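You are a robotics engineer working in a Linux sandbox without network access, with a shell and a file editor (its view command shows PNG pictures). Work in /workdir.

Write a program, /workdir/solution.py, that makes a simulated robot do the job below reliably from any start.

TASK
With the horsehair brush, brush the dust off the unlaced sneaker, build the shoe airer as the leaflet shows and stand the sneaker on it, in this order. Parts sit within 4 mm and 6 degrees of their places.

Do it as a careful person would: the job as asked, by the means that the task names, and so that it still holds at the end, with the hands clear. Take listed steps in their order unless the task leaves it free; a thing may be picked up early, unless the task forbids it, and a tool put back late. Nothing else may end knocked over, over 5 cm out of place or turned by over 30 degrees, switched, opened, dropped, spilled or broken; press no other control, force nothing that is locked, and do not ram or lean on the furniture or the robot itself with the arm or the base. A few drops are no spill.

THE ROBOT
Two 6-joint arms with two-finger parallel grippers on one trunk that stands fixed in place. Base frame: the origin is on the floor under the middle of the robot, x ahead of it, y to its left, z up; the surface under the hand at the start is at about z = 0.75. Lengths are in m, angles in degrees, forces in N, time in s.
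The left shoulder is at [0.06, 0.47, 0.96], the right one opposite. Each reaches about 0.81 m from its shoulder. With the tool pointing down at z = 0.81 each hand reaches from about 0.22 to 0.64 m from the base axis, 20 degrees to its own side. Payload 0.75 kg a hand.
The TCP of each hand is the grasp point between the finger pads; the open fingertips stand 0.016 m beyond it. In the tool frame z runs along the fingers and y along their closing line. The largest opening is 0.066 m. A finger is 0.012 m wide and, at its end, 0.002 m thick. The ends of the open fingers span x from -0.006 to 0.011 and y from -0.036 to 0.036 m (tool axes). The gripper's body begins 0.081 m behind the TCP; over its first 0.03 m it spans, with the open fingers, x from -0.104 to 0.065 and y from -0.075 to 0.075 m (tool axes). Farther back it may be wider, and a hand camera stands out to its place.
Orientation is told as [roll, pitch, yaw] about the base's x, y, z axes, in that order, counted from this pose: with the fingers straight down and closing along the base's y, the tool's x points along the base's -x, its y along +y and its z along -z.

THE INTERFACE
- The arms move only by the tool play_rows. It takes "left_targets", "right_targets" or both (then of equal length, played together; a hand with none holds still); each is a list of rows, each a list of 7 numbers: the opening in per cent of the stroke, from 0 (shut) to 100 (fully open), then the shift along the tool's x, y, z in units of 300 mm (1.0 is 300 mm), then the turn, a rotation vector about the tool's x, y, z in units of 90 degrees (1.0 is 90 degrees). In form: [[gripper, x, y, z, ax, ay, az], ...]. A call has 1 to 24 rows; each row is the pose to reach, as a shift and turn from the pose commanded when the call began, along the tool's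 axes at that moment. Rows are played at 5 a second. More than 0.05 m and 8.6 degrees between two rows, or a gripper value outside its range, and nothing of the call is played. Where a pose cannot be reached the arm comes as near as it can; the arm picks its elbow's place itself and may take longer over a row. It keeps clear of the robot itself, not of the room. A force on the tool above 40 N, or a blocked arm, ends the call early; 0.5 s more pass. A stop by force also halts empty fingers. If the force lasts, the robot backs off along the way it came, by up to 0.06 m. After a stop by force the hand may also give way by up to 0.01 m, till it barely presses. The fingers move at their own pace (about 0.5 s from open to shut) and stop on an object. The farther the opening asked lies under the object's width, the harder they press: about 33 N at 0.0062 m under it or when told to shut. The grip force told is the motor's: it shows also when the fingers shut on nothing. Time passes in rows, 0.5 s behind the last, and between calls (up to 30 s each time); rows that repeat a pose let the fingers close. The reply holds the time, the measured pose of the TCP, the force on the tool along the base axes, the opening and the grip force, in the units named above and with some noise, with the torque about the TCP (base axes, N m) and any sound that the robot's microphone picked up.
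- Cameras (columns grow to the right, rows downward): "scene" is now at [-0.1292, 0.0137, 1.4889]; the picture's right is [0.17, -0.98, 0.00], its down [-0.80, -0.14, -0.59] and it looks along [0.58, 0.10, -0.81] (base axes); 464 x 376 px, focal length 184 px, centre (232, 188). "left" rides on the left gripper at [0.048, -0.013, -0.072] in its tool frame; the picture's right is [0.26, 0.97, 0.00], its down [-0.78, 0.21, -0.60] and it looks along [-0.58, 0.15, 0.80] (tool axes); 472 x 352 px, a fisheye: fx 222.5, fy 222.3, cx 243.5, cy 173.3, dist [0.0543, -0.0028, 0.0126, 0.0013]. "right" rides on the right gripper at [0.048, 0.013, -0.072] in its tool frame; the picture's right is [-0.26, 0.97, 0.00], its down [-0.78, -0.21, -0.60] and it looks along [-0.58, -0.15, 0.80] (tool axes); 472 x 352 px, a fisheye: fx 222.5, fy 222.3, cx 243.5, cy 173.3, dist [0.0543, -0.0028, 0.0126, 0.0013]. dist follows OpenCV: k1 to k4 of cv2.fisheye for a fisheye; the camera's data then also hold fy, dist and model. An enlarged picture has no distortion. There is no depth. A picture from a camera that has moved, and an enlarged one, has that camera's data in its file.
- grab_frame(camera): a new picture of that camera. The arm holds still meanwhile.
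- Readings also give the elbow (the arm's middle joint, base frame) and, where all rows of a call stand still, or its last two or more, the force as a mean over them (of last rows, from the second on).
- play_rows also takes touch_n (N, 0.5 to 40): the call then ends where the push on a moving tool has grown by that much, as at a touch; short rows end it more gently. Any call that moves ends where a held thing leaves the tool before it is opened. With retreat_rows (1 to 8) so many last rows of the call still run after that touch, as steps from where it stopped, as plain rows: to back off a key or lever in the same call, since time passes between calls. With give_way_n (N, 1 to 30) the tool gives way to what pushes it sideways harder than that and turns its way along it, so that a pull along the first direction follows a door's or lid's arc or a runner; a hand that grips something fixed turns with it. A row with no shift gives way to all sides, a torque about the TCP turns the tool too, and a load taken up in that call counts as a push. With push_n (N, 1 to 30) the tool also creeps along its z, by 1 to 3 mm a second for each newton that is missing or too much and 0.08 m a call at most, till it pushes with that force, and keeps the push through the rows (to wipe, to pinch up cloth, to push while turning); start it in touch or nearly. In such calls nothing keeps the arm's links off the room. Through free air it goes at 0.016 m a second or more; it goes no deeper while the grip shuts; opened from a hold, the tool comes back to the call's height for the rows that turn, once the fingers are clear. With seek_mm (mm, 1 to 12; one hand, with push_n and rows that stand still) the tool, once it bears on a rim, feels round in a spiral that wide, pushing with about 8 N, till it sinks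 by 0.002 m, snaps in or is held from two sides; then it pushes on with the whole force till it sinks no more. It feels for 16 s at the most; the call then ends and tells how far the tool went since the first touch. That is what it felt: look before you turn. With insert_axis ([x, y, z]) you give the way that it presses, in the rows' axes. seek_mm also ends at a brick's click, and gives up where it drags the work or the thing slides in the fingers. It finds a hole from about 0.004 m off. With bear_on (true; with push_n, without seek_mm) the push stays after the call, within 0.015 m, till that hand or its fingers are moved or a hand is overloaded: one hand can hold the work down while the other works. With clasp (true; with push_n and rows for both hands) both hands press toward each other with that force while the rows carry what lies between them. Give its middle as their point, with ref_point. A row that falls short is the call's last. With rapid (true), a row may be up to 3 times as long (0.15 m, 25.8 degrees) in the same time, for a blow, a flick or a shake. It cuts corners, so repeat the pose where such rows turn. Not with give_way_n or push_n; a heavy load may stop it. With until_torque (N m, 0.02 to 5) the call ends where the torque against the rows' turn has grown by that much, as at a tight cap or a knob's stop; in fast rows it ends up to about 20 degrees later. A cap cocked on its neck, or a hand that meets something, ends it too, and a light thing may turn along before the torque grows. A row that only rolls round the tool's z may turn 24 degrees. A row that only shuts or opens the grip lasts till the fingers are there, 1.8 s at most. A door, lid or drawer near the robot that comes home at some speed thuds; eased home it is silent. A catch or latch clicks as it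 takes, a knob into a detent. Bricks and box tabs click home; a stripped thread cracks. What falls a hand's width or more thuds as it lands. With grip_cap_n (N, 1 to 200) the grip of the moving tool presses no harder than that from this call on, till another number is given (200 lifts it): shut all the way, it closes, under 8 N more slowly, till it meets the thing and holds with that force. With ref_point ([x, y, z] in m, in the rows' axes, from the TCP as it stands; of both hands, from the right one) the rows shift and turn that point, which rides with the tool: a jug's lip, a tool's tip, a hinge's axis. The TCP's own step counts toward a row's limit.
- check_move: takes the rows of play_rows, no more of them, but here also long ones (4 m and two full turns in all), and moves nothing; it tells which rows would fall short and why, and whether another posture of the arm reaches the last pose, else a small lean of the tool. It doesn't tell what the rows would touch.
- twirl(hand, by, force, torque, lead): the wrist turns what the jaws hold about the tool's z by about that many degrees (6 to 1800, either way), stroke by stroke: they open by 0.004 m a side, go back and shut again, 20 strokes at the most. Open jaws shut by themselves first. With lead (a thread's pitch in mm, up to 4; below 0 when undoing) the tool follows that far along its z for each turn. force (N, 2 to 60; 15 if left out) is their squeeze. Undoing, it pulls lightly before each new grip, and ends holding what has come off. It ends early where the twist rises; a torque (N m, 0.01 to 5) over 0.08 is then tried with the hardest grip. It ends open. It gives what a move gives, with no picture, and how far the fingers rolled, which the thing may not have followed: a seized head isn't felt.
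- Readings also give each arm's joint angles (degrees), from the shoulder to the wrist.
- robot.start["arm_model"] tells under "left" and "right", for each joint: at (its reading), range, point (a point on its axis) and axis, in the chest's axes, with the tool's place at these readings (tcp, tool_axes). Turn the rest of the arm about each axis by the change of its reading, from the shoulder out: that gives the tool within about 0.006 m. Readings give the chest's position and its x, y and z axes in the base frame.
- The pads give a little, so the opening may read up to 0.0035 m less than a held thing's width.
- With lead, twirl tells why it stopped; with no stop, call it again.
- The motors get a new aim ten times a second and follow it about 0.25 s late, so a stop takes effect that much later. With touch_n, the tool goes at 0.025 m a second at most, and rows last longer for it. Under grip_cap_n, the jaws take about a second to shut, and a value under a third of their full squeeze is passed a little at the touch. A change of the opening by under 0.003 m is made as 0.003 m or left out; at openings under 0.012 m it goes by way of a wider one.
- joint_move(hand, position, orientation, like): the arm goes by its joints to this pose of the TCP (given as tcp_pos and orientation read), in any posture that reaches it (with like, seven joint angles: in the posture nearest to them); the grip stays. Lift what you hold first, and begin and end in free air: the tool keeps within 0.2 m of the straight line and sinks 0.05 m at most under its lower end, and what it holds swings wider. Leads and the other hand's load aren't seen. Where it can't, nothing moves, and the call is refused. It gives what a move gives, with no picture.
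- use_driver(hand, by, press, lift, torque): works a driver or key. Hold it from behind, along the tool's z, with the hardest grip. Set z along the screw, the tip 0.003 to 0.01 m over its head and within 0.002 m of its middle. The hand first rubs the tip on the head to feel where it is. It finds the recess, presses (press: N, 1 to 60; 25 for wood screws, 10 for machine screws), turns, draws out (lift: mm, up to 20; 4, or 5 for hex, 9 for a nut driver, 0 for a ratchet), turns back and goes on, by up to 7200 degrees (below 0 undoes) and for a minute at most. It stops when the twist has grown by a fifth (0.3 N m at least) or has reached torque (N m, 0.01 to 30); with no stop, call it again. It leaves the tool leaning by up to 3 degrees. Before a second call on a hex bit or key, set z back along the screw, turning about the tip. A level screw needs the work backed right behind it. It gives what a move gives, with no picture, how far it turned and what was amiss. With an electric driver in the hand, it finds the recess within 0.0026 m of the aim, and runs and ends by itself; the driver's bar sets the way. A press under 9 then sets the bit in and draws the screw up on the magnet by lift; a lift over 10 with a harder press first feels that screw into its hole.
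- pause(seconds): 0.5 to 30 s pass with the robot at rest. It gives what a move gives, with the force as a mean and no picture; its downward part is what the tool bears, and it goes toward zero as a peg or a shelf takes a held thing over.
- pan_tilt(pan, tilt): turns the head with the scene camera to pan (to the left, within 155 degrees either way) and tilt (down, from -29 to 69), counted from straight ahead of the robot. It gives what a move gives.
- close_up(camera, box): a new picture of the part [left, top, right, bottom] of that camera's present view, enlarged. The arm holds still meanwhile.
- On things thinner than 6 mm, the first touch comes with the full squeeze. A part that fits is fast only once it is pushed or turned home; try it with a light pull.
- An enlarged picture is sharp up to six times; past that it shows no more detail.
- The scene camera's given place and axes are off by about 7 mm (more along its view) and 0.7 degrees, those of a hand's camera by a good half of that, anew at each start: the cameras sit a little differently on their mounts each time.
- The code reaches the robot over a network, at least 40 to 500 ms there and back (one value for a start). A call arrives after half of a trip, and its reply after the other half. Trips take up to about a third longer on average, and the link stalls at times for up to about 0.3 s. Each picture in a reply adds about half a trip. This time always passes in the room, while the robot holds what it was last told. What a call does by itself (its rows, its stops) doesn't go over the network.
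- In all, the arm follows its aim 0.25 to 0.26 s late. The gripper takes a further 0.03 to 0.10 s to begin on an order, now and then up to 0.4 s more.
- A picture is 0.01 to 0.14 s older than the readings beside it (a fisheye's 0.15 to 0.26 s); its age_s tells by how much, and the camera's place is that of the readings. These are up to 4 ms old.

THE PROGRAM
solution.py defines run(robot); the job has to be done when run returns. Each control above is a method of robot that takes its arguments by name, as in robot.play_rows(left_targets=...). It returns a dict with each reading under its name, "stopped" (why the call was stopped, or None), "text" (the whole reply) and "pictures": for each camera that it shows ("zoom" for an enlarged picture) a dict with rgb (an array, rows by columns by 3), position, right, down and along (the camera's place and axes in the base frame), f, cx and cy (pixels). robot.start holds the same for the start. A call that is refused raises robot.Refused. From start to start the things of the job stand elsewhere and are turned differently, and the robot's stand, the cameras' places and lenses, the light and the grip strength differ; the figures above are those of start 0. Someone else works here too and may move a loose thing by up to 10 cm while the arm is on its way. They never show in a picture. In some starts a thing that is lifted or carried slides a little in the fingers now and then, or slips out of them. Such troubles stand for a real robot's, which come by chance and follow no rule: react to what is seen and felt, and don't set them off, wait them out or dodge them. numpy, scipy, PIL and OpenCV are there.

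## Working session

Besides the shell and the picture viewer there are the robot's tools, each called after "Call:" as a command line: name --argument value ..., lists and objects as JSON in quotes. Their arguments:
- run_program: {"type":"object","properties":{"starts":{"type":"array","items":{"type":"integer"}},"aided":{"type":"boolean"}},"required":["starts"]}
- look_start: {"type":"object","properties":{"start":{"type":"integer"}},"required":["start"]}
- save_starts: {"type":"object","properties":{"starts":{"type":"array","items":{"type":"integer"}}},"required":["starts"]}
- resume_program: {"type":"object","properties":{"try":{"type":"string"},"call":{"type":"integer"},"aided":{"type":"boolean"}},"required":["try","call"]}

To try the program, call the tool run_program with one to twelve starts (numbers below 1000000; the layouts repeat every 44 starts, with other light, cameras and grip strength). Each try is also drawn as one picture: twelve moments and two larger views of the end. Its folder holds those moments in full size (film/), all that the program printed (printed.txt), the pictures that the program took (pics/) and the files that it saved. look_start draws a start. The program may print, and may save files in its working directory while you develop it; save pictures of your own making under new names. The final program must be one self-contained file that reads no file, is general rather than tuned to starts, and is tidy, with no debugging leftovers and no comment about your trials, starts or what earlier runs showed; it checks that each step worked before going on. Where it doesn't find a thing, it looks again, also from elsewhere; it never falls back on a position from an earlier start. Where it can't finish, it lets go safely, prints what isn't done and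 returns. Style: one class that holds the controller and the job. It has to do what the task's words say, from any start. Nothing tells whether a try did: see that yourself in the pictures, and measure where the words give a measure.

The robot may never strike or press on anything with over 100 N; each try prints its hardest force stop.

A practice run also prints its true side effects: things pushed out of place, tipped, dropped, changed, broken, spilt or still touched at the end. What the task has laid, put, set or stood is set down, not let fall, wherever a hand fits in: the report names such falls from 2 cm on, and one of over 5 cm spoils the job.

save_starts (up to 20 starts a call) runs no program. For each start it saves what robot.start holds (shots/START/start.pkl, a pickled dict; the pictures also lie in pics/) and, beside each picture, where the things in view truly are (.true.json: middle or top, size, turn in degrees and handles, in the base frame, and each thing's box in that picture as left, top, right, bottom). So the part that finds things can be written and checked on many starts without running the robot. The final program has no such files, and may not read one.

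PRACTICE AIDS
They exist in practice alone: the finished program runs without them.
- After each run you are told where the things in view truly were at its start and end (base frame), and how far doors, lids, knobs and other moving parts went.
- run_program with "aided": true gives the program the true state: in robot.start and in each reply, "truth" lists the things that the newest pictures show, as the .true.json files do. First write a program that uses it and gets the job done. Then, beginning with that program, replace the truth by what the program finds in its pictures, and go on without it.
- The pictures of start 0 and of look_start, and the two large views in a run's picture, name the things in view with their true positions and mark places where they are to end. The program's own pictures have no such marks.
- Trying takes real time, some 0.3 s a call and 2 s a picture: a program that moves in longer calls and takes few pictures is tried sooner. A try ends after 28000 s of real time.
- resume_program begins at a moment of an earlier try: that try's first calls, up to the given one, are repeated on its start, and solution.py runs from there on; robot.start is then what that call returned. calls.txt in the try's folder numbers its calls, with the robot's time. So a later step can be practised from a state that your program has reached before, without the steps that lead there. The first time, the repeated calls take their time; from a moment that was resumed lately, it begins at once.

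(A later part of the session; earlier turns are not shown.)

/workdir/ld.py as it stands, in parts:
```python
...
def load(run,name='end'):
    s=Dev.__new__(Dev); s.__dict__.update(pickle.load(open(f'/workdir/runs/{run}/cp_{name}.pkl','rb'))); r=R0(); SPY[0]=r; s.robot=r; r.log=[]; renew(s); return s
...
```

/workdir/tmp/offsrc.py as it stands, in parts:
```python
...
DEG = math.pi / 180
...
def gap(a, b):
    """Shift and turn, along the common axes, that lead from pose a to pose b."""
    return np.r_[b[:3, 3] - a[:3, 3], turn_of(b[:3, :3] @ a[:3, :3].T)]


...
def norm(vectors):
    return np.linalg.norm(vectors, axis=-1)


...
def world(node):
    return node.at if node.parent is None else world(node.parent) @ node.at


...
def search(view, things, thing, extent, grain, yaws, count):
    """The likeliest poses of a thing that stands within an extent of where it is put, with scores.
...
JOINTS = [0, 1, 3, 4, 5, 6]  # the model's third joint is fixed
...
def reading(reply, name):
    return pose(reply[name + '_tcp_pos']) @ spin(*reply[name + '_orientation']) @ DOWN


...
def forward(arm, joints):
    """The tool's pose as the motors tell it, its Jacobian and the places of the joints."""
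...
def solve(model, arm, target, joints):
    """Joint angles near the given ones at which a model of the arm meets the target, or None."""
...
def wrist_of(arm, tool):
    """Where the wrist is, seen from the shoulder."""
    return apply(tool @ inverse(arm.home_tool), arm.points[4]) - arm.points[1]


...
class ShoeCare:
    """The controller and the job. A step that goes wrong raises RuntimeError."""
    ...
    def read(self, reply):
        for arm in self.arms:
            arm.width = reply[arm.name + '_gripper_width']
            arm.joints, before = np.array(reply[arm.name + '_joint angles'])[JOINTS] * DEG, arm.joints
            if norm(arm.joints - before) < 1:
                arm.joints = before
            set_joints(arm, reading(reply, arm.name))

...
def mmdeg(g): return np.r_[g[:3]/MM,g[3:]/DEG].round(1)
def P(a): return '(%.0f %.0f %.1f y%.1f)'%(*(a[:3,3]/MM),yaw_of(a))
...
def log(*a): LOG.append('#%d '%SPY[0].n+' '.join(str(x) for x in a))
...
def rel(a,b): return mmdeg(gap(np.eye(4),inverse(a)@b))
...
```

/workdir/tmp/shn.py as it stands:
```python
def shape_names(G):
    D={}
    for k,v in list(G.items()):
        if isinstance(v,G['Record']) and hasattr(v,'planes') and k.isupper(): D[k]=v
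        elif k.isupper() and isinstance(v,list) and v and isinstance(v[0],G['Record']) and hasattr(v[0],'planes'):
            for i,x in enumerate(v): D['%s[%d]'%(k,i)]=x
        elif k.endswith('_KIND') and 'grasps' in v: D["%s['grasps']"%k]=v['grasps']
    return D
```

```bash
cd /workdir; cat sn.py 2>/dev/null || cat tmp/sn.py; cat mocks.sh; head -5 runs/035_start25/calls.txt; sed -n 300,345p runs/035_start25/calls.txt | cut -c1-200
```

```text
from ld import *
import io
exec(open('/workdir/tmp/shn.py').read())
NAMES=shape_names(globals())
class Un(pickle.Unpickler):
    def persistent_load(s,k): return NAMES[k]
def snaps(run): return pickle.load(open(f'/workdir/runs/{run}/snap.pkl','rb'))
def opened(h):
    st,vs,things,loose,arm,a,k=Un(io.BytesIO(h['data'])).load(); s=ShoeCare.__new__(ShoeCare); s.__dict__.update(st); renew(s)
    return s,[make_view(v,v['cam']) for v in vs],things,loose,arm,a,k
def terr(s,h,thing):
    T=h['truth'].get(TN[thing.name]); tf=h['tfoot']
    if not T or not tf: return np.full(3,np.nan)
    c=apply(world(thing),(thing.corners.min(0)+thing.corners.max(0))/2)-world(s.foot)[:3,3]+(0,0,BOARD_TOP); f=np.r_[tf['centre'][:2],0]
    return min((c-(np.array(t['centre'])-f) for t in T),key=norm)/MM
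def overlay(s,v,arm=None,sc=2):
    return draw(v,s.in_sight(),[p for o in s.known for p in o.parts]+(arm.fingers if arm else []),sc)
def tile(ims,cols,out='/workdir/tmp/a.png'):
    h=max(i.shape[0] for i in ims); w=max(i.shape[1] for i in ims); ims=[np.pad(i,((0,h-i.shape[0]),(0,w-i.shape[1]),(0,0))) for i in ims]
    ims+=[np.zeros_like(ims[0])]*(-len(ims)%cols)
    cv2.imwrite(out,np.vstack([np.hstack(ims[i:i+cols]) for i in range(0,len(ims),cols)]))
def patch_frames(s,shades=True):
    seen=set()
    def walk(o):
        if id(o) in seen: return
        seen.add(id(o))
        if isinstance(o,Record):
            if hasattr(o,'parent') and not hasattr(o,'shades'): o.shades=False
            for v in o.__dict__.values(): walk(v)
        elif isinstance(o,(list,tuple)):
            for v in o: walk(v)
    walk(list(s.__dict__.values()))
    for a in s.arms: a.hold.shades=shades
#!/bin/bash
# mocks.sh steps layouts... (two processes)
cd /workdir; st=$1; shift; a=(); b=(); i=0
for k in "$@"; do if ((i++%2)); then b+=($k); else a+=($k); fi; done
timeout 560 ./py mock.py $st ${a[@]} > tmp/m0.txt 2>&1 &
sleep 1; timeout 560 ./py mock.py $st ${b[@]} > tmp/m1.txt 2>&1; wait; cat tmp/m0.txt tmp/m1.txt | sort -n | cut -c1-${W:-520}
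1 1.8 s play_rows
2 2.9 s pause
3 3.0 s grab_frame
4 5.5 s play_rows
5 6.7 s pause
300 661.3 s close_up
301 661.8 s close_up
302 664.9 s play_rows
303 665.8 s play_rows
304 666.9 s pause
305 667.0 s close_up
306 671.2 s play_rows
307 676.0 s play_rows
308 680.5 s play_rows
309 684.8 s play_rows
310 686.2 s play_rows
311 690.0 s play_rows
312 691.1 s pause
313 691.2 s grab_frame
314 691.4 s close_up
315 692.0 s close_up
316 694.0 s play_rows
317 694.8 s play_rows
318 696.0 s pause
319 696.0 s close_up
320 699.7 s play_rows
321 704.6 s play_rows
322 708.9 s play_rows
323 713.3 s play_rows
324 714.7 s play_rows
325 717.8 s play_rows
326 718.9 s pause
327 719.0 s grab_frame
328 719.2 s close_up
329 719.7 s close_up
330 723.0 s play_rows
331 724.1 s pause
332 724.3 s close_up
333 725.7 s play_rows
334 726.9 s pause
335 727.0 s close_up
336 729.1 s play_rows
337 730.2 s pause
338 730.3 s close_up
339 732.1 s play_rows
340 734.3 s play_rows
341 738.9 s play_rows
342 739.0 s close_up
343 739.4 s close_up
344 745.7 s play_rows
345 746.8 s pause
```

```bash
cd /workdir; cat tmp/ld.py; cat runs/035_start26/dev.txt | cut -c1-220; cat > /tmp/a.py <<'E'
from sn import *
log_=pickle.load(open('/workdir/runs/035_start26/log.pkl','rb'))
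class R: start=log_[0][2]
s=ShoeCare(R)
a=s.arms[1]
print(a.limits/DEG, a.home/DEG, norm(a.points[2]-a.points[1])+norm(a.points[4]-a.points[2]))
for i,(n,kw,r) in enumerate(log_):
    if 'right_tcp_pos' in r and i>32:
        q=np.array(r['right_joint angles'])[JOINTS]*DEG
        t=reading(r,'right'); j=solve(forward,a,t,q)
        print(i,n,q/DEG,None if j is None else j/DEG,mmdeg(gap(forward(a,q)[0],t)),'%.4f'%norm(wrist_of(a,t)))
E
./py /tmp/a.py; cat py
```

```text
#0 CHECKPOINT prepare
#21  m foot OK 1046/1136 s0.89 (407 145 756.0 y1.1)   board[ 1.7 -0.4  0.   0.   0.   1.1] [ 2.6  0.1 -5.8  0.1 -0.1 -0.2] 0.6s
#21 FIND slat
#22 FOUND (410 -25 756.0 y1.2)up[0. 0. 1.] (411 -68 756.0 y1.0)up[0. 0. 1.] (412 -154 756.0 y1.1)up[0. 0. 1.] (413 -197 756.0 y1.0)up[0. 0. 1.] (519 -239 756.0 y-6.2)up[0. 0. 1.] 4s
#22 FIND heel stop
#23 FOUND (516 -50 756.0 y-88.6)up[0. 0. 1.] 2s
#23 FIND brush
#24 FOUND (587 28 750.0 y-78.9)up[0. 0. 1.] 1s
#24 FIND sneaker
#25 FOUND (626 251 749.0 y-92.6)up[0. 0. 1.] 2s
#28  m foot OK 323/381 s0.87 (407 145 756.0 y1.1)  tool[-10.5   3.    2.7  -5.2   0.1   6.2] 0.3s
#31  m foot OK 479/556 s0.87 (407 145 756.0 y1.1)  tool[ 0.5  2.2 -0.5  0.5 -0.6  0.8] 0.2s
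#34  m foot OK 249/263 s0.87 (407 145 756.0 y1.1)  tool[-0.3  0.2 -0.2  0.1  0.  -0.2] 0.2s
#38  m foot OK 377/400 s0.88 (407 145 756.0 y1.1)  tool[-3.8  7.9  3.3  0.2  0.8 -0.8] 0.4s
#42  m foot OK 533/568 s0.73 (407 145 756.0 y1.1)  tool[-2.  -0.2 -1.5 -0.1  0.6  0.1] 0.3s
#46  m foot OK 309/318 s0.95 (407 145 756.0 y1.1)  tool[ 0.1  1.5  1.3  0.3  0.1 -0.2] 0.3s
#46 TROUBLE RuntimeError('no free way for the right hand') travel<park<calibrate_arm<prepare t=96
#46 CHECKPOINT t1
#46 RECOVER
#46 TROUBLE in recover RuntimeError('no free way for the right hand') travel<park<let_go<recover
#46 RECOVER
#46 TROUBLE in recover RuntimeError('no free way for the right hand') travel<park<let_go<recover
#46 RECOVER
#46 TROUBLE in recover RuntimeError('no free way for the right hand') travel<park<let_go<recover
#46 RECOVER
#46 TROUBLE in recover RuntimeError('no free way for the right hand') travel<park<let_go<recover
#46 RECOVER
#46 TROUBLE in recover RuntimeError('no free way for the right hand') travel<park<let_go<recover
#46 RECOVER
#46 TROUBLE in recover RuntimeError('no free way for the right hand') travel<park<let_go<recover
#46 RECOVER
#46 TROUBLE in recover RuntimeError('no free way for the right hand') travel<park<let_go<recover
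#46 RECOVER
#46 TROUBLE in recover RuntimeError('no free way for the right hand') travel<park<let_go<recover
#46 RECOVER
#46 TROUBLE in recover RuntimeError('no free way for the right hand') travel<park<let_go<recover
#46 RECOVER
#46 TROUBLE in recover RuntimeError('no free way for the right hand') travel<park<let_go<recover
#46 RECOVER
#46 TROUBLE in recover RuntimeError('no free way for the right hand') travel<park<let_go<recover
#46 CHECKPOINT end
[[-175.  175.]
 [-104.   70.]
 [   2.  178.]
 [-175.  175.]
 [-105.  126.]
 [-175.  175.]] [54.94 30.55 64.19  0.04 86.34 54.72] 0.6058584363024598
33 pause [-17.8 -11.3  89.4   1.3 103.1  22.5] [-17.77 -11.32  89.37   1.27 103.12  22.48] [-0.   0.1  0.2 -0.  -0.   0. ] 0.4704
35 play_rows [-17.8 -11.3  89.4   1.3 103.1  22.5] [-17.77 -11.32  89.37   1.27 103.12  22.48] [-0.   0.1  0.2 -0.  -0.   0. ] 0.4704
36 play_rows [61.8 52.5 28.8 -1.6 97.6 60.3] [61.79 52.65 28.49 -1.62 97.73 60.31] [ 0.3  0.2  0.1  0.  -0.  -0. ] 0.5990
37 pause [61.8 52.7 28.5 -1.6 97.6 60.3] [61.79 52.63 28.58 -1.66 97.52 60.32] [ 0.3 -0.1  0.3  0.  -0.1 -0. ] 0.5989
39 play_rows [ 54.5  53.7  31.4  20.1  71.  111.2] [ 54.51  53.84  31.19  20.06  71.2  111.27] [-0.2 -0.1 -0.6 -0.1  0.1  0. ] 0.5967
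40 play_rows [ 54.4  56.   31.8  21.7  64.  118.1] [ 54.32  56.17  31.46  21.65  64.22 118.16] [ 0.9 -0.4  0.  -0.   0.  -0.1] 0.5964
41 pause [ 54.3  56.   31.7  21.7  64.  118.1] [ 54.34  56.09  31.61  21.61  64.05 118.17] [-0.2  0.1 -0.7 -0.1 -0.  -0. ] 0.5963
43 play_rows [62.1 54.4 30.7 -8.5 75.1 62.8] [62.12 54.45 30.67 -8.56 75.07 62.89] [ 0.   0.2 -0.3  0.  -0.  -0.1] 0.5971
44 play_rows [ 69.   57.8  29.6 -33.7  79.7  18.4] [ 68.96  57.75  29.67 -33.64  79.6   18.38] [ 0.3 -0.   0.   0.1  0.   0. ] 0.5981
45 pause [ 69.   57.8  29.8 -33.8  79.3  18.7] [ 69.    57.75  29.89 -33.78  79.25  18.78] [-0.  -0.  -0.   0.1  0.  -0. ] 0.5979
#!/bin/bash
cd /workdir; PYTHONPATH=$PYTHONPATH:/workdir python3 "$@"cat: tmp/ld.py: No such file or directory
```

```bash
cd /workdir; grep -v '  m \|off place' runs/035_start27/dev.txt | cut -c1-200 | sed -n '1,45p;95,200p'; sed -n 1030,1200p runs/035_start27/calls.txt | grep -n 'close_up' | head -40 | tr '\n' ';'
```

```text
#0 CHECKPOINT prepare
#21 FIND slat
#22 FOUND (317 -20 756.0 y0.6)up[0. 0. 1.] (319 -149 756.0 y0.5)up[0. 0. 1.] (318 -106 756.0 y0.7)up[0. 0. 1.] (317 23 756.0 y0.7)up[0. 0. 1.] (318 -63 756.0 y0.7)up[0. 0. 1.] 4s
#22 FIND heel stop
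#23 FOUND (319 -193 756.0 y0.4)up[0. 0. 1.] 3s
#23 FIND brush
#24 FOUND (501 83 750.0 y76.2)up[0. 0. 1.] 1s
#24 FIND sneaker
#25 FOUND (574 340 749.0 y58.3)up[0. 0. 1.] 3s
#48 CHECKPOINT brush_sneaker
#49 PICK brush left cost 8.7 grasp [ 23.   0.  37.  16.  -0. 179.] lean 0 t=91
#59  picked w=38.9
#59 PUT brush left (0 -60 4.0 y90.0)
#75 RELEASED brush off [-0.5 -0.4  0.   0.   0.   0.9] misplaced [0.8 1.3 0. ]  t=128
#75 PICK brush right cost 2.7 grasp [ -46.    0.   36.   19.   -0. -179.] lean 0 t=128
#85  picked w=38.9
#91 PICK sneaker left cost 13.5 grasp [-65.  35.  79.   9.  -9.   8.] lean 0 t=152
#100  picked w=7.0
#102 STATION 0 cost 1.7 (345 153 848.9 y65.5) 1s
#126 CLEAN 0 gain 0.025 [25.  0.] [64 64] holds [-0. -0. -4. -2.  1. -1.] [ 1. -0.  2.  4. -8.  2.] t=220
#126 TROUBLE RuntimeError('the brush does not reach a part of the sneaker') station<station<clean<clean<brush_sneaker t=220
#126 CHECKPOINT t1
#126 RECOVER
#126 PUT sneaker left (260 144 -7.0 y57.8)
#139 RELEASED sneaker off [ 1.5 -3.   0.  -0.  -0.  -0.5] misplaced [2.  4.2 0. ]  t=268
#139 PUT brush right (1 -60 4.0 y90.5)
#156 RELEASED brush off [ 2.3 -0.4  0.  -0.  -0.  -0.3] misplaced [2.4 0.7 0. ]  t=293
#168 PICK brush right cost 3.0 grasp [ -46.    0.   36.   19.   -0. -179.] lean 0 t=293
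#178  picked w=38.9
#184 PICK sneaker left cost 15.4 grasp [-65. -35.  79.  -9.  -9.  -8.] lean 0 t=321
#194  picked w=7.0
#196 STATION 16 cost 3.0 (345 153 829.8 y128.3) 2s
#210 CLEAN 16 gain 0.045 [45.] [64] holds [ 1. -0. -2. -2.  1.  2.] [-0. -0.  2.  3. -4.  1.] t=371
#210 STATION 17 cost 2.1 (275 153 830.3 y111.9) 1s
#224 CLEAN 17 gain 0.031 [31.] [26] holds [ 0. -0. -3. -2.  0.  1.] [ 0. -0.  2.  4. -4.  1.] t=398
#224 STATION 18 cost 3.1 (275 153 827.7 y117.9) 3s
#252 CLEAN 18 gain 0.022 [21.  1.] [38 38] holds [ 1. -0. -3. -2.  0.  1.] [ 1. -0.  2.  4. -4.  1.] t=458
#252 STATION 19 cost 3.4 (275 153 828.6 y116.0) 4s
#269 CLEAN 19 gain 0.031 [31.] [60] holds [ 1. -0. -3. -2.  0.  1.] [ 1. -0.  2.  5. -4.  1.] t=494
#269 STATION 20 cost 3.3 (345 153 830.2 y127.2) 4s
#285 CLEAN 20 gain 0.052 [52.] [43] holds [ 2. -0. -4. -2.  1.  2.] [ 0. -0.  2.  4. -4.  1.] t=529
#285 STATION 21 cost 3.9 (345 153 813.0 y-176.8) 5s
#313 CLEAN 21 gain 0.026 [23.  3.] [16 19] holds [ 1. -1. -5. -0.  5.  1.] [ 0. -0.  2.  3. -5.  2.] t=599
#313 STATION 22 cost 3.3 (275 153 879.1 y178.3) 3s
#327 CLEAN 22 gain 0.028 [28.] [63] holds [ 2. -1. -7. -0.  6.  2.] [ 0. -1.  2.  3. -5.  2.] t=628
#722 STATION 13 cost 0.6 (345 153 800.0 y-86.2) 0s
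#736 CLEAN 13 gain 0.028 [28.] [64] holds [ 1.  0. -7. -2.  5. -0.] [ 5. -0.  3.  3. -9.  2.] t=1464
#736 STATION 14 cost 1.0 (345 153 829.0 y-115.3) 1s
#770 CLEAN 14 gain 0.029 [ 4. 26. -0.] [64 64 64] holds [-1.  1. -6. -2.  8.  0.] [ 5. -0.  3.  3. -9.  2.] t=1539
#770 STATION 15 cost 0.7 (345 153 800.0 y-106.1) 0s
#784 CLEAN 15 gain 0.032 [32.] [64] holds [-1.  0. -6. -2.  9. -1.] [ 5. -0.  3.  3. -9.  2.] t=1568
#784 PUT sneaker left (190 220 -6.0 y-90.0)
#797 RELEASED sneaker off [0.1 4.6 0.  0.  0.  0.6] misplaced [0.7 6.  0. ]  t=1597
#797 CHECKPOINT return_brush
#797 PUT brush right (0 -60 4.0 y90.0)
#814 RELEASED brush off [ 3.1 -0.9  0.   0.   0.   0.8] misplaced [3.3 1.7 0. ]  t=1637
#814 PICK brush left cost 2.0 grasp [ 23.   0.  37.  16.  -0. 179.] lean 0 t=1637
#823  picked w=38.9
#823 PUT brush left (185 -112 -5.9 y75.6)
#840 RELEASED brush off [-0.  -1.9  0.   0.   0.   0.4] misplaced [0.2 2.3 0. ]  t=1672
#840 CHECKPOINT build_airer
#842 PICK side left cost 1.1 grasp [ -0.  -4.  52.   0.   0. -90.] lean 0 t=1672
#851  picked w=7.0
#851 PUT side left (58 0 4.0 y0.0)
#867 RELEASED side off [ 1.1 -0.4  0.   0.   0.   0.3] misplaced [1.7 0.5 0. ]  t=1711
#868 PICK side left cost 1.0 grasp [ -0.  -4.  52.   0.   0. -90.] lean 0 t=1711
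#877  picked w=7.0
#877 PUT side left (-58 0 4.0 y0.0)
#893 RELEASED side off [ 0.5 -0.5  0.   0.   0.   0.1] misplaced [0.7 0.6 0. ]  t=1749
#894 PICK heel stop right cost 18.6 grasp [-25.   0.  39.   0. -10.   0.] lean -24 t=1749
#903  picked w=14.1
#903 PUT heel stop right (0 -110 68.6 y0.1)
#933 RELEASED heel stop off [ 1.4  0.4  0.   0.   0.  -0.4] misplaced [1.4 0.9 0. ]  t=1803
#933 PICK heel stop left cost 0.8 grasp [ 4.  0. 38.  0.  0.  0.] lean 0 t=1803
#942  picked w=14.1
#942 PUT heel stop left (0 110 38.3 y0.1)
#958 RELEASED heel stop off [0.2 0.3 0.  0.  0.  0.4] misplaced [0.2 0.9 0. ]  t=1838
#959 PICK slat left cost 6.0 grasp [ 4.  0. 21.  0.  0.  0.] lean 0 t=1838
#968  picked w=13.7
#968 PUT slat left (0 66 44.4 y0.1)
#984 RELEASED slat off [-0.5  0.5  0.   0.   0.   0.2] misplaced [0.5 0.8 0. ]  t=1874
#985 PICK slat left cost 2.0 grasp [ 4.  0. 21.  0.  0.  0.] lean 0 t=1874
#988 TROUBLE RuntimeError('the slat is not where it was') watch<pick<pick<carry<bring<install<build_airer t=1882
#988 CHECKPOINT t3
#988 RECOVER
#990 FIND slat
#995 FOUND (360 13 756.0 y0.1)up[0. 0. 1.] 40s
#1008 PICK slat left cost 1.6 grasp [  1.   0.  23.   0. -10.   0.] lean 0 t=1900
#1017  picked w=13.7
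#1017 PUT slat left (0 22 50.4 y0.2)
#1033 RELEASED slat off [0.1 0.2 0.  0.  0.  0.1] misplaced [0.1 0.4 0. ]  t=1969
#1034 PICK slat left cost 2.7 grasp [-9.  0. 21.  0.  0.  0.] lean -10 t=1969
#1044  picked w=14.1
#1044 PUT slat left (0 -22 56.5 y0.2)
#1048 TROUBLE RuntimeError('the slat has shifted in the fingers') watch_load<watch_load<put<put<carry<bring<install<build_airer t=1989
#1048 CHECKPOINT t4
#1048 RECOVER
#1048 PUT slat left (0 -66 62.6 y0.2)
#1057 FIND slat
#1062 FOUND (324 129 828.2 y3.7)up[-0.1   0.01  1.  ] 56s
#1063 FIND foot
#1093 FIND side
#1124 FOUND (423 -34 765.0 y0.7)up[-0.61  0.07  0.79] 408s
#1125 FIND side
#1151 FOUND (357 97 849.6 y1.1)up[-0.61 -0.04  0.79] 430s
#1154 FIND slat
#1159 FOUND (315 265 804.9 y8.1)up[ 0. -0.  1.] 48s
#1160 FIND heel stop
#1165 FOUND (324 371 756.0 y7.8)up[0. 0. 1.] 58s
#1168 FIND slat
#1173 FOUND (322 314 791.1 y8.4)up[ 0.02 -0.02  1.  ] 40s
#1174 FIND foot
#1203 TROUBLE RuntimeError('the foot was not found') find<find<refresh<build_airer t=2814
#1203 CHECKPOINT t5
#1203 RECOVER
#1210 FIND side
#1221 FOUND (270 193 758.0 y7.5)up[0. 0. 1.] 196s
#1224 FIND foot
#1253 TROUBLE RuntimeError('the foot was not found') find<find<refresh<build_airer t=2992
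#1253 CHECKPOINT t6
#1253 RECOVER
#1259 FIND side
#1265 FOUND (424 -77 767.2 y-179.4)up[-0.62  0.12  0.77] 89s
#1269 FIND side
#1277 CHECKPOINT end
4:1033 1969.1 s close_up;5:1034 1969.4 s close_up;19:1048 1989.5 s close_up;23:1052 2006.4 s close_up;29:1058 2032.1 s close_up;34:1063 2071.8 s close_up;35:1064 2073.6 s close_up;36:1065 2075.2 s close_up;41:1070 2087.7 s close_up;42:1071 2089.1 s close_up;43:1072 2090.5 s close_up;44:1073 2092.0 s close_up;45:1074 2093.0 s close_up;46:1075 2094.0 s close_up;47:1076 2095.0 s close_up;48:1077 2095.9 s close_up;49:1078 2097.3 s close_up;54:1083 2108.3 s close_up;59:1088 2121.2 s close_up;64:1093 2134.2 s close_up;65:1094 2135.2 s close_up;70:1099 2175.1 s close_up;71:1100 2205.1 s close_up;76:1105 2245.3 s close_up;81:1110 2283.3 s close_up;86:1115 2325.5 s close_up;91:1120 2364.0 s close_up;96:1125 2402.2 s close_up;97:1126 2403.2 s close_up;102:1131 2442.3 s close_up;103:1132 2472.4 s close_up;108:1137 2510.3 s close_up;113:1142 2550.4 s close_up;118:1147 2589.0 s close_up;123:1152 2631.2 s close_up;124:1153 2631.4 s close_up;125:1154 2631.6 s close_up;126:1155 2632.4 s close_up;131:1160 2671.0 s close_up;132:1161 2671.7 s close_up;
```

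```bash
cd /workdir; ls runs/035_start25/film runs/035_start25/pics | head -40; ls runs; cat runs/035_start25/printed.txt; cat ld.py; cat src/c_parts.py | head -60
```

```text
runs/035_start25/film:
00_0s.png
01_49s.png
02_99s.png
03_187s.png
04_298s.png
05_467s.png
06_686s.png
07_855s.png
08_1055s.png
09_1377s.png
10_1698s.png
11_2040s.png

runs/035_start25/pics:
000_left.json
000_left.png
000_right.json
000_right.png
000_scene.json
000_scene.png
003_right.json
003_right.png
007_right.json
007_right.png
013_left.json
013_left.png
017_left.json
017_left.png
022_scene.json
022_scene.png
023_zoom.json
023_zoom.png
024_zoom.json
024_zoom.png
025_zoom.json
025_zoom.png
026_zoom.json
026_zoom.png
027_zoom.json
002_start1
003_start1
004_start11
004_start17
005_start2
006_start0
006_start12
006_start17
006_start4
006_start8
007_start11
008_start0
009_start0
010_start0
011_start3
012_start11
012_start12
013_start17
014_start4
015_start4
016_start12
017_start12
018_start12
019_start12
020_start3
021_start3
022_start3
023_start3
024_start3
025_start44
025_start47
025_start56
025_start63
026_start100
026_start105
026_start88
026_start91
027_start136
027_start138
027_start142
027_start147
028_start133
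028_start179
028_start187
028_start193
029_start223
029_start229
029_start231
029_start237
030_start100
030_start107
030_start61
030_start97
031_start20
031_start21
031_start22
031_start23
033_start45
033_start47
033_start50
033_start64
034_start108
034_start89
034_start91
034_start94
035_start24
035_start25
035_start26
035_start27
rp91
solution.py:1939: RuntimeWarning: All-NaN slice encountered
  log('CLEAN',s.patches.index(patch),'gain %.3f'%patch.gain,(np.nanmedian(d,1)*1000).round(),np.isfinite(d).sum(1),'holds',*[mmdeg(gap(np.eye(4),a.hold.at)).round() for a in s.arms],'t=%.0f'%s.clock())
done 2039.4
from off import *
def load(run,name='end'):
    s=Dev.__new__(Dev); s.__dict__.update(pickle.load(open(f'/workdir/runs/{run}/cp_{name}.pkl','rb'))); r=R0(); SPY[0]=r; s.robot=r; r.log=[]; renew(s); return s
def who(s,arm,joints,width=None,spared=()):
    set_body(arm,joints,width or arm.width); load=arm.held.parts if arm.held else []; mv=arm.body+[arm.pod]+load
    nm=lambda p: getattr(p,'name',None) or getattr(p.parent,'name',None) or [k for k,v in globals().items() if v is p.shape or (isinstance(v,list) and any(x is p.shape for x in v))] or str((p.shape.bounds/MM).round().tolist())
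    r=sorted([(round(distance(p,o,.03)/MM,1),str(nm(p)),str(nm(o))) for o in s.in_sight() if o not in mv for p in mv if not (o in spared and p in arm.fingers+load)])[:3]
    set_body(arm,arm.joints,arm.width); return r
def failed(k):
    from mock import Mock
    s=Mock.__new__(Mock); s.__dict__.update(pickle.load(open(f'/workdir/tmp/fail{k}.pkl','rb'))); return s
def why(s,arm,thing,at,grasps=None,n=6):
    out=[]
    for g in sorted(grasps or thing.grasps,key=lambda g:g.cost):
        t=at@g.at; q=joints_for(arm,t); lab=mmdeg(gap(DOWN,g.at)).round().tolist()
        if q is None or joints_for(arm,shift(z=.045)@t) is None: out.append((-100-abs(stretch(arm,t)-.4)/MM,lab,'reach %.0f'%(stretch(arm,t)/MM))); continue
        b=thing.parent,thing.at,arm.held; thing.parent,thing.at,arm.held=None,at,None; w=who(s,arm,q,g.gape,[s.table,s.board]+thing.parts); thing.parent,thing.at,arm.held=b
        out.append((float(w[0][0]),lab,w[0][1:]))
    for o in sorted(out,key=lambda o:-o[0])[:n]: print(arm.name,o)
def foot_blocks():
    blocks = [block((-75, 75), (-135, 135), (0, 4))]
    for x, s in itertools.product((-58, 58), (-1, 1)):
        blocks += [block((x + s * 4.7, x + s * 8.5), (-130, 130), (4, 18)),
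                   block((x - 4.7, x + 4.7), (s * 125.9, s * 130), (4, 18))]
    return blocks + [block((-49.5, 49.5), (s * 129.3, s * 132.7), (4, 12.4)) for s in (-1, 1)]


def side_blocks():
    """A side stands along y with its low end at +y: seven teeth with six notches between them."""
    cuts = [124.8] + [y + s * 8.25 for y, _ in NOTCHES for s in (1, -1)] + [-124.8]
    blocks = []
    for k, (high, low) in enumerate(zip(cuts, cuts[1:])):
        corners = block((-4, 4), (low, high), (0, NOTCHES[k // 2][1] if k % 2 else 1))
        if k % 2 == 0:
            corners[1::2, 2] = 60.5 * MM - 0.138 * corners[1::2, 1]
        blocks.append(corners)
    return blocks


def sneaker_shapes():
    """Sole, upper, collar with tongue, eyelets and the dark inside; the toe points along x."""
    tread, welt, waist, top = SNEAKER_RINGS
    collar = loft([(-127, 0, 10, 92), (-120, 0, 23, 88), (-108, 18, 33, 80), (-87, 28, 39, 75),
                   (-55, 33, 40, 80), (-32, 36, 39, 93), (-18, 37, 40, 99)],
                  [(-127, 0, 11, 103), (-113, 0, 23, 105), (-106, 17, 32, 93), (-85, 25, 39, 81),
                   (-58, 30, 43, 88), (-37, 31, 44, 105), (-19, 33, 42, 109)])
    tongue = loft([(-26, -29, 33, 98), (-20, -30, 30, 105)], [(-42, -25, 25, 124), (-40, -23, 24, 123)])
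    eyelets = [block((x - 3.2, x + 3.2), (s * y - 2.6, s * y + 2.6), (z - 2, z + 2.5)) for s in (1, -1)
               for x, y, z in ((51, 22, 67), (35, 29, 72), (18, 34, 78), (3, 38, 86), (-13, 41, 96))]
    inside = loft(*(top[1:6] * (1, 0.8, 0.8, 1) + (0, 0, 0, z) for z in (-3, 2)))
    return [make_shape(blocks, colour, 2.5 * MM, swell=0.01) for blocks, colour in (
        (loft(tread, welt), (230, 215, 192)),
        (loft(welt, waist) + loft(waist, top), (195, 184, 158)),
        (collar + [b * (1, -1, 1) for b in collar] + tongue, (93, 97, 100)),
        (eyelets, (40, 40, 42)), (inside, (32, 35, 38)))]


# Level cuts through the sneaker from its tread to its collar, as stations from heel to toe.
SNEAKER_RINGS = np.array([
    [(-134, -10, 11, 6), (-127, -24, 25, 4), (-110, -36, 37, 1), (-86, -39, 40, 1),
     (-55, -40, 38, 1), (-20, -43, 38, 2), (15, -49, 47, 1), (50, -53, 54, 1),
     (80, -48, 52, 3), (107, -32, 41, 7), (122, -14, 28, 12), (131, -2, 13, 15)],
    [(-132, -8, 8, 30), (-125, -23, 23, 31), (-110, -34, 35, 31), (-86, -37, 38, 30),
     (-55, -37, 36, 30), (-20, -40, 36, 27), (15, -47, 44, 22), (50, -50, 51, 19),
     (80, -45, 49, 21), (106, -31, 42, 25), (122, -15, 28, 28), (130, 0, 13, 29)],
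    [(-133, -9, 9, 60), (-126, -23, 22, 60), (-110, -35, 33, 60), (-86, -40, 37, 58),
     (-55, -44, 39, 54), (-20, -48, 42, 55), (15, -49, 46, 51), (50, -49, 49, 46),
     (80, -42, 47, 44), (105, -28, 36, 41), (118, -11, 24, 39), (126, 0, 14, 37)],
    [(-132, -7, 7, 87), (-124, -18, 18, 90), (-108, -28, 29, 82), (-86, -34, 34, 74),
     (-55, -39, 38, 80), (-20, -40, 39, 99), (15, -35, 33, 81), (50, -22, 21, 69),
     (78, -17, 19, 62), (101, -11, 16, 58), (114, -3, 12, 50), (123, 2, 8, 44)]])
NOTCHES = [(110 - 44 * k, 34.3 + 6.07 * k) for k in range(6)]  # y and floor height on a side, mm
SLOT_X, SLOT_FLOOR = 58 * MM, 4 * MM
TABLE_TOP, BOARD_TOP = 0.75, 0.756

FOOT = make_shape(foot_blocks(), SLATE, 3 * MM)
SIDE = make_shape(side_blocks(), BEECH, 2 * MM)
# The bars are 15 mm wide; in some lights their rounded edges show a little inside of that.
SLAT = make_shape([block((-71.8, 71.8), (-7.3, 7.3), (0, 14.85))], BEECH, 2 * MM, swell=(0, 0.04, 0))
```

```bash
cd /workdir; grep -h 'RELEASED \(slat\|heel\|side\)' runs/02[5-9]*/dev.txt runs/030*/dev.txt runs/033*/dev.txt runs/034*/dev.txt | grep TRUE | sed 's/misplaced.*TRUE/TRUE/; s/t=.*//' | cut -c6-130 | awk 'NR%2==0' | head -70; cat > /tmp/a.py <<'E'
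from sn import *
for r in ('031_start22','031_start23','035_start24','035_start25'):
    s=load(r)
    print(r,P(world(s.foot)))
    for t in s.sides+[s.heel_stop]+s.slats+[s.sneaker]:
        print('  ',t.name,rel(world(s.foot),world(t)))
E
./py /tmp/a.py
```

```text
ELEASED side off [ 0.5 -0.6  0.   0.   0.   0.1] TRUE(-57 -1 798 y-90 t0) err(-0.5 0.8 0.9) 
ELEASED side off [-0.1 -0.5  0.   0.   0.   0.2] TRUE(-58 -1 798 y-90 t0) err(-0.1 0.4 0.9) 
ELEASED side off [ 0.4 -0.2  0.   0.   0.   0.1] TRUE(-57 0 798 y-90 t0) err(-0.6 -0.6 0.9) 
ELEASED side off [-0.  -0.5  0.   0.   0.   0.2] TRUE(-58 -1 798 y-90 t0) err(-0.0 0.2 0.9) 
ELEASED side off [-0.1  0.4  0.   0.   0.   0.2] TRUE(-58 0 798 y-90 t0) err(-0.1 0.4 0.9) 
RELEASED slat off [1.1 0.2 0.  0.  0.  0.3] TRUE(2 65 808 y-90 t0) err(-1.0 1.2 -0.2) 
RELEASED slat off [ 2.2 -0.1  0.   0.   0.   0.5] TRUE(3 -23 821 y-90 t0) err(-0.8 0.9 -1.1) 
RELEASED slat off [-0.7  0.6  0.   0.   0.   0.3] TRUE(0 -110 833 y-90 t0) err(-0.7 0.7 -0.9) 
ELEASED side off [ 0.7 -0.7  0.   0.   0.   0.2] TRUE(-57 -1 798 y-90 t0) err(-0.3 0.3 0.9) 
RELEASED heel stop off [-0.3 -0.2  0.   0.   0.  -0.3] TRUE(0 109 816 y-90 t0) err(-0.4 0.2 -0.8) 
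ELEASED side off [ 0.7 -0.4  0.   0.   0.  -0. ] TRUE(58 -1 798 y-90 t0) err(0.7 0.6 0.9) 
RELEASED heel stop off [ 2.2  0.4  0.   0.   0.  -0.5] TRUE(2 -66 840 y-90 t0) err(0.2 -0.1 -0.5) 
RELEASED slat off [ 1.3 -0.2  0.   0.   0.  -0. ] TRUE(2 66 808 y-90 t0) err(-0.7 -0.7 -0.2) 
ELEASED side off [ 0.4 -0.3  0.   0.   0.   0. ] TRUE(58 -1 798 y-90 t0) err(0.4 0.8 0.9) 
RELEASED heel stop off [ 1.5  0.9  0.   0.   0.  -0. ] TRUE(2 110 816 y-90 t0) err(-0.8 0.5 -0.8) 
RELEASED slat off [ 1.4  0.2  0.   0.   0.  -0.2] TRUE(2 22 814 y-90 t0) err(-0.7 -0.2 -0.1) 
RELEASED slat off [ 98.4 115.8 -68.6   0.    0.  -90. ] TRUE(1 22 814 y-90 t0) err(97.3 -16.1 -50.6) 
RELEASED side off [ 0.4 -0.6  0.   0.   0.   0.1] TRUE(-58 -1 798 y-90 t0) err(0.4 0.7 0.9) 
RELEASED heel stop off [-0.5  0.4  0.   0.   0.  -0.1] TRUE(-1 110 816 y-90 t0) err(1.0 0.3 -0.8) 
RELEASED slat off [-0.3  0.3  0.   0.   0.   0. ] TRUE(0 -22 821 y-90 t0) err(-0.3 0.2 -1.1) 
RELEASED slat off [ 1.2  0.1  0.   0.   0.  -0.2] TRUE(2 -22 821 y-90 t0) err(-0.9 0.1 -1.1) 
RELEASED slat off [ 0.1  0.5  0.   0.   0.  -0.2] TRUE(0 -109 833 y-90 t0) err(-0.3 -0.6 -0.9) 
RELEASED side off [-0.3 -0.1  0.   0.   0.   0.1] TRUE(-58 0 798 y-90 t0) err(-0.3 0.4 0.9) 
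RELEASED slat off [-0.4  0.3  0.   0.   0.  -0.1] TRUE(0 66 808 y-90 t0) err(0.2 0.2 -0.2) 
RELEASED slat off [ 1.5 -0.1  0.   0.   0.  -0.4] TRUE(2 -22 821 y-90 t0) err(-0.7 -0.3 -1.1) 
RELEASED slat off [ 1.9  0.4  0.   0.   0.  -0.3] TRUE(2 -109 833 y-90 t0) err(-1.0 -0.8 -0.9) 
RELEASED side off [ 0.5 -0.4  0.   0.   0.   0.1] TRUE(-57 0 798 y-90 t0) err(-0.5 0.3 0.9) 
RELEASED heel stop off [-0.3  0.1  0.   0.   0.  -0.1] TRUE(0 110 816 y-90 t0) err(1.0 -0.2 -0.8) 
RELEASED slat off [ 1.2  0.2  0.   0.   0.  -0.1] TRUE(2 22 814 y-90 t0) err(-0.6 -0.1 -0.1) 
RELEASED slat off [ 0.7  0.1  0.   0.   0.  -0. ] TRUE(1 -66 827 y-90 t0) err(-1.1 -0.2 -1.0) 
RELEASED side off [ 0.8 -0.2  0.   0.   0.  -0. ] TRUE(58 -1 798 y-90 t0) err(0.8 1.0 0.9) 
RELEASED heel stop off [-0.6  0.3  0.   0.   0.  -0.2] TRUE(-1 -22 834 y-90 t0) err(0.5 0.0 -0.6) 
RELEASED slat off [ 1.2 -0.1  0.   0.   0.  -0.3] TRUE(1 -23 821 y-90 t0) err(0.2 0.7 -1.1) 
RELEASED slat off [ 0.   0.   0.   0.   0.  -0.2] TRUE(0 22 814 y-90 t0) err(-0.1 -0.2 -0.1) 
RELEASED slat off [ 0.8 -0.3  0.   0.   0.  -0.1] TRUE(1 -67 827 y-90 t0) err(-0.0 0.4 -1.0) 
RELEASED side off [0.6 0.6 0.  0.  0.  0.2] TRUE(58 0 798 y-90 t0) err(0.6 0.4 0.9) 
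RELEASED heel stop off [-0.9  0.8  0.   0.   0.   0. ] TRUE(-1 -65 840 y-90 t0) err(-0.1 0.1 -0.5) 
RELEASED slat off [ 4.5  0.5  0.   0.   0.  -0. ] TRUE(4 -65 827 y-90 t0) err(0.3 -0.1 -1.0) 
RELEASED slat off [ 4.2  0.5  0.   0.   0.  -0.2] TRUE(4 -65 827 y-90 t0) err(-0.0 -0.2 -1.0) 
RELEASED slat off [ 1.6  0.1  0.   0.   0.  -0.2] TRUE(2 -109 833 y-90 t0) err(-0.7 -0.6 -0.9) 
RELEASED slat off [1.2 0.3 0.  0.  0.  0.2] TRUE(1 -65 827 y-90 t0) err(0.0 -0.6 -1.0) 
RELEASED side off [ 1.  -0.4  0.   0.   0.   0.2] TRUE(59 -1 798 y-90 t0) err(0.0 1.3 0.9) 
RELEASED heel stop off [-0.2  0.7  0.   0.   0.  -0.1] TRUE(-1 22 828 y-90 t0) err(0.6 0.2 -0.6) 
RELEASED slat off [-1.   0.4  0.   0.   0.  -0.4] TRUE(-1 -22 821 y-90 t0) err(0.3 -0.0 -1.1) 
RELEASED slat off [ 2.3  0.7  0.   0.   0.  -0.2] TRUE(2 23 814 y-90 t0) err(0.1 -0.7 -0.1) 
RELEASED slat off [ 0.1  0.3  0.   0.   0.  -0.6] TRUE(0 -66 827 y-91 t0) err(0.9 -0.1 -1.0) 
RELEASED side off [ 1.  -0.3  0.   0.   0.   0.1] TRUE(59 0 798 y-90 t0) err(0.0 -0.2 0.9) 
RELEASED heel stop off [ 1.8  0.7  0.   0.   0.  -0.2] TRUE(3 111 816 y-91 t0) err(-1.1 -0.7 -0.8) 
RELEASED slat off [ 1.6 -0.1  0.   0.   0.  -0.1] TRUE(1 65 808 y-90 t0) err(0.4 0.5 -0.2) 
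RELEASED slat off [ 1.9 -0.2  0.   0.   0.   0. ] TRUE(1 21 814 y-90 t0) err(0.9 0.4 -0.1) 
ELEASED side off [ 1.2 -0.3  0.   0.   0.   0.2] TRUE(59 -1 798 y-90 t0) err(0.2 0.4 0.9) 
ELEASED side off [ 0.3 -0.2  0.   0.   0.   0.1] TRUE(59 -1 798 y-90 t0) err(-0.7 0.5 0.9) 
RELEASED heel stop off [2.8 0.8 0.  0.  0.  0.4] TRUE(4 22 828 y-90 t0) err(-1.2 0.5 -0.6) 
RELEASED slat off [1.1 0.8 0.  0.  0.  0. ] TRUE(2 23 814 y-90 t0) err(-0.8 -0.5 -0.1) 
RELEASED slat off [0.1 0.7 0.  0.  0.  0. ] TRUE(1 22 814 y-90 t0) err(-0.8 0.4 -0.1) 
RELEASED slat off [ 0.3  0.6  0.   0.   0.  -0.3] TRUE(0 -65 827 y-90 t0) err(-0.0 -0.6 -1.0) 
ELEASED side off [-0.2  0.1  0.   0.   0.  -0. ] TRUE(58 -1 798 y-90 t0) err(-0.2 0.9 0.9) 
RELEASED heel stop off [-0.6  0.2  0.   0.   0.  -0.3] TRUE(0 109 816 y90 t180) err(-0.7 1.0 -0.8) 
RELEASED side off [ -19.8  -74.8 -107.7  -71.6   41.8 -144.1] TRUE(29 17 778 y-117 t90) err(62.0 -135.0 12.7) 
ELEASED side off [-0.2 -0.6  0.   0.   0.   0.1] TRUE(-58 -1 798 y-90 t0) err(-0.2 0.3 0.9) 
RELEASED slat off [ 0.9 -0.4  0.   0.   0.   0. ] TRUE(1 65 808 y108 t90) err(-0.3 0.2 -0.2) 
ELEASED side off [ 1.2 -0.2  0.   0.   0.   0.2] TRUE(59 -1 798 y-90 t0) err(0.2 0.7 0.9) 
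RELEASED slat off [ 1.5 -0.3  0.   0.   0.  -0.2] TRUE(1 65 808 y90 t180) err(0.3 0.3 -0.2) 
031_start22 (313 86 756.0 y-0.0)
   side [-57.9   0.2   4.    0.    0.   -0.1]
   side [59.  -0.2  4.   0.   0.   0.1]
   heel stop [ -1.2 110.2  38.3   0.    0.    0. ]
   slat [ 1.7 22.2 50.4  0.   0.  -0. ]
   slat [  0.2 -21.4  56.5   0.    0.    0.1]
   slat [   2.1 -110.1   68.6    0.     0.    -0.1]
   slat [-0.9 66.4 44.4  0.   0.   0.3]
   slat [  0.5 -65.8  62.6   0.    0.   -0.3]
   sneaker [  2.8 -38.2  73.5  -6.2  -6.2 -89.7]
031_start23 (315 -21 756.0 y-0.6)
   side [-57.7   0.2   4.    0.    0.    0. ]
   side [58.7 -0.1  4.   0.   0.   0. ]
   heel stop [  0.3 111.   38.3   0.    0.    0. ]
   slat [ 0.6 22.8 50.4  0.   0.  -0.1]
   slat [   0.8 -109.7   68.6    0.     0.    -0.4]
   slat [  1.7 -21.3  56.5   0.    0.   -0.1]
   slat [ 1.1 66.6 44.4  0.   0.  -0.2]
   slat [ -1.3 -65.5  62.6   0.    0.   -0.1]
   sneaker [  2.4 -37.   73.4  -6.2  -6.2 -90. ]
035_start24 (371 44 756.0 y0.1)
   side [-57.8  -0.5   4.    0.    0.   -0. ]
   side [59.1 -0.3  4.   0.   0.   0.1]
   heel stop [  0.9 109.9  38.3   0.    0.   -0. ]
   slat [ 0.1 66.  44.4  0.   0.   0.1]
   slat [ 2.3 22.2 50.4  0.   0.   0.3]
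   slat [  0.5 -66.3  62.6   0.    0.   -0.1]
   slat [  -1.  -109.6   68.6    0.     0.     0.2]
   slat [  1.3 -21.9  56.5   0.    0.   -0. ]
   sneaker [  2.2 -38.4  73.6  -6.1  -6.2 -90.4]
035_start25 (306 41 756.0 y0.5)
   side [-57.4  -0.6   4.    0.    0.    0.2]
   side [58.9 -0.3  4.   0.   0.   0. ]
   heel stop [  2.2 109.8  38.3   0.    0.    0.1]
   slat [ 2.1 65.5 44.4  0.   0.   0.1]
   slat [ 0.8 22.  50.4  0.   0.  -0.1]
   slat [ -0.7 -66.2  62.6   0.    0.   -0.3]
   slat [ -1.  -22.6  56.5   0.    0.    0. ]
   slat [  -1.6 -110.8   68.6    0.     0.     0.1]
   sneaker [  3.2 -39.   73.6  -6.2  -6.2 -89.9]
```

```bash
cd /workdir; cat > /tmp/a.py <<'E'
import re,glob,numpy as np
rows=[]
for f in sorted(glob.glob('/workdir/runs/0[23]*/dev.txt')):
    if f.split('/')[3][:3]<'026': continue
    L=open(f).read().split('\n'); cur=None
    for l in L:
        m=re.match(r'#\d+ PUT (slat|heel stop) (\w+) \((\S+) (\S+) (\S+) y(\S+)\)',l)
        if m: cur=dict(arm=m[2],y=float(m[4]),z=float(m[5]),yaw=float(m[6]),offs=[],f=f.split('/')[3],name=m[1]); continue
        if 'PUT' in l or 'TROUBLE' in l: cur=None
        if cur is None: continue
        m=re.search(r'off place \[([^\]]*)\]',l)
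        if m: cur['offs'].append([float(x) for x in m[1].split()])
        m=re.search(r'RELEASED .* off \[([^\]]*)\]',l)
        if m and cur['z']>30:
            o=[float(x) for x in m[1].split()]; sg=1 if abs(cur['yaw'])<90 else -1
            t=re.search(r'TRUE\((\S+) .*err\((\S+)',l)
            if abs(o[0])<8 and len(cur['offs'])>=3:
                rows.append((cur['arm'],cur['f'],sg*cur['offs'][-2][0],sg*cur['offs'][-1][0],sg*o[0],sg*o[0]-float(t[2]) if t else np.nan,cur['y'],len(cur['offs'])))
            cur=None
for arm in ('left','right'):
    A=np.array([r[2:] for r in rows if r[0]==arm]); print(arm,len(A),np.nanmean(A,0).round(2),np.nanstd(A,0).round(2))
    ok=np.isfinite(A[:,3]); print(np.corrcoef(A[ok,:4].T).round(2)); print(np.polyfit(A[ok,2],A[ok,3],1), np.polyfit(A[ok,1],A[ok,3],1))
    print(np.sort(A[:,2]))
E
python3 /tmp/a.py
```

```text
left 40 [-0.32  1.19  0.57  0.98 61.58  3.  ] [ 0.67  0.83  0.86  1.01 48.97  0.  ]
[[ 1.   -0.45 -0.34 -0.3 ]
 [-0.45  1.    0.65  0.53]
 [-0.34  0.65  1.    0.8 ]
 [-0.3   0.53  0.8   1.  ]]
[1.00217959 0.37868498] [0.73646217 0.04311663]
[-0.9 -0.7 -0.6 -0.6 -0.5 -0.5 -0.4 -0.3 -0.3 -0.3 -0.2 -0.1 -0.1  0.1
  0.1  0.2  0.2  0.4  0.5  0.5  0.6  0.7  0.8  0.8  0.8  0.9  0.9  1.1
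  1.2  1.2  1.3  1.4  1.5  1.6  1.6  1.7  1.8  2.   2.1  2.2]
right 76 [  1.01   0.74   0.79   1.1  -25.5    3.24] [ 1.56  1.17  1.47  1.72 60.88  0.94]
[[ 1.   -0.42 -0.36 -0.3 ]
 [-0.42  1.    0.79  0.71]
 [-0.36  0.79  1.    0.92]
 [-0.3   0.71  0.92  1.  ]]
[0.99936351 0.18711742] [1.0995003 0.3497623]
[-1.7 -1.6 -1.4 -1.4 -1.3 -1.2 -1.2 -1.  -1.  -0.9 -0.9 -0.8 -0.7 -0.6
 -0.6 -0.4 -0.3 -0.3 -0.2 -0.1 -0.1  0.   0.1  0.1  0.1  0.1  0.1  0.2
  0.2  0.2  0.3  0.3  0.4  0.4  0.5  0.5  0.5  0.5  0.6  0.6  0.7  0.7
  0.8  0.8  0.9  1.   1.1  1.1  1.2  1.2  1.2  1.2  1.3  1.4  1.4  1.5
  1.5  1.6  1.7  1.7  1.8  1.9  1.9  2.1  2.2  2.2  2.3  2.6  2.8  3.1
  3.5  3.6  4.2  4.5  4.5  4.7]
```

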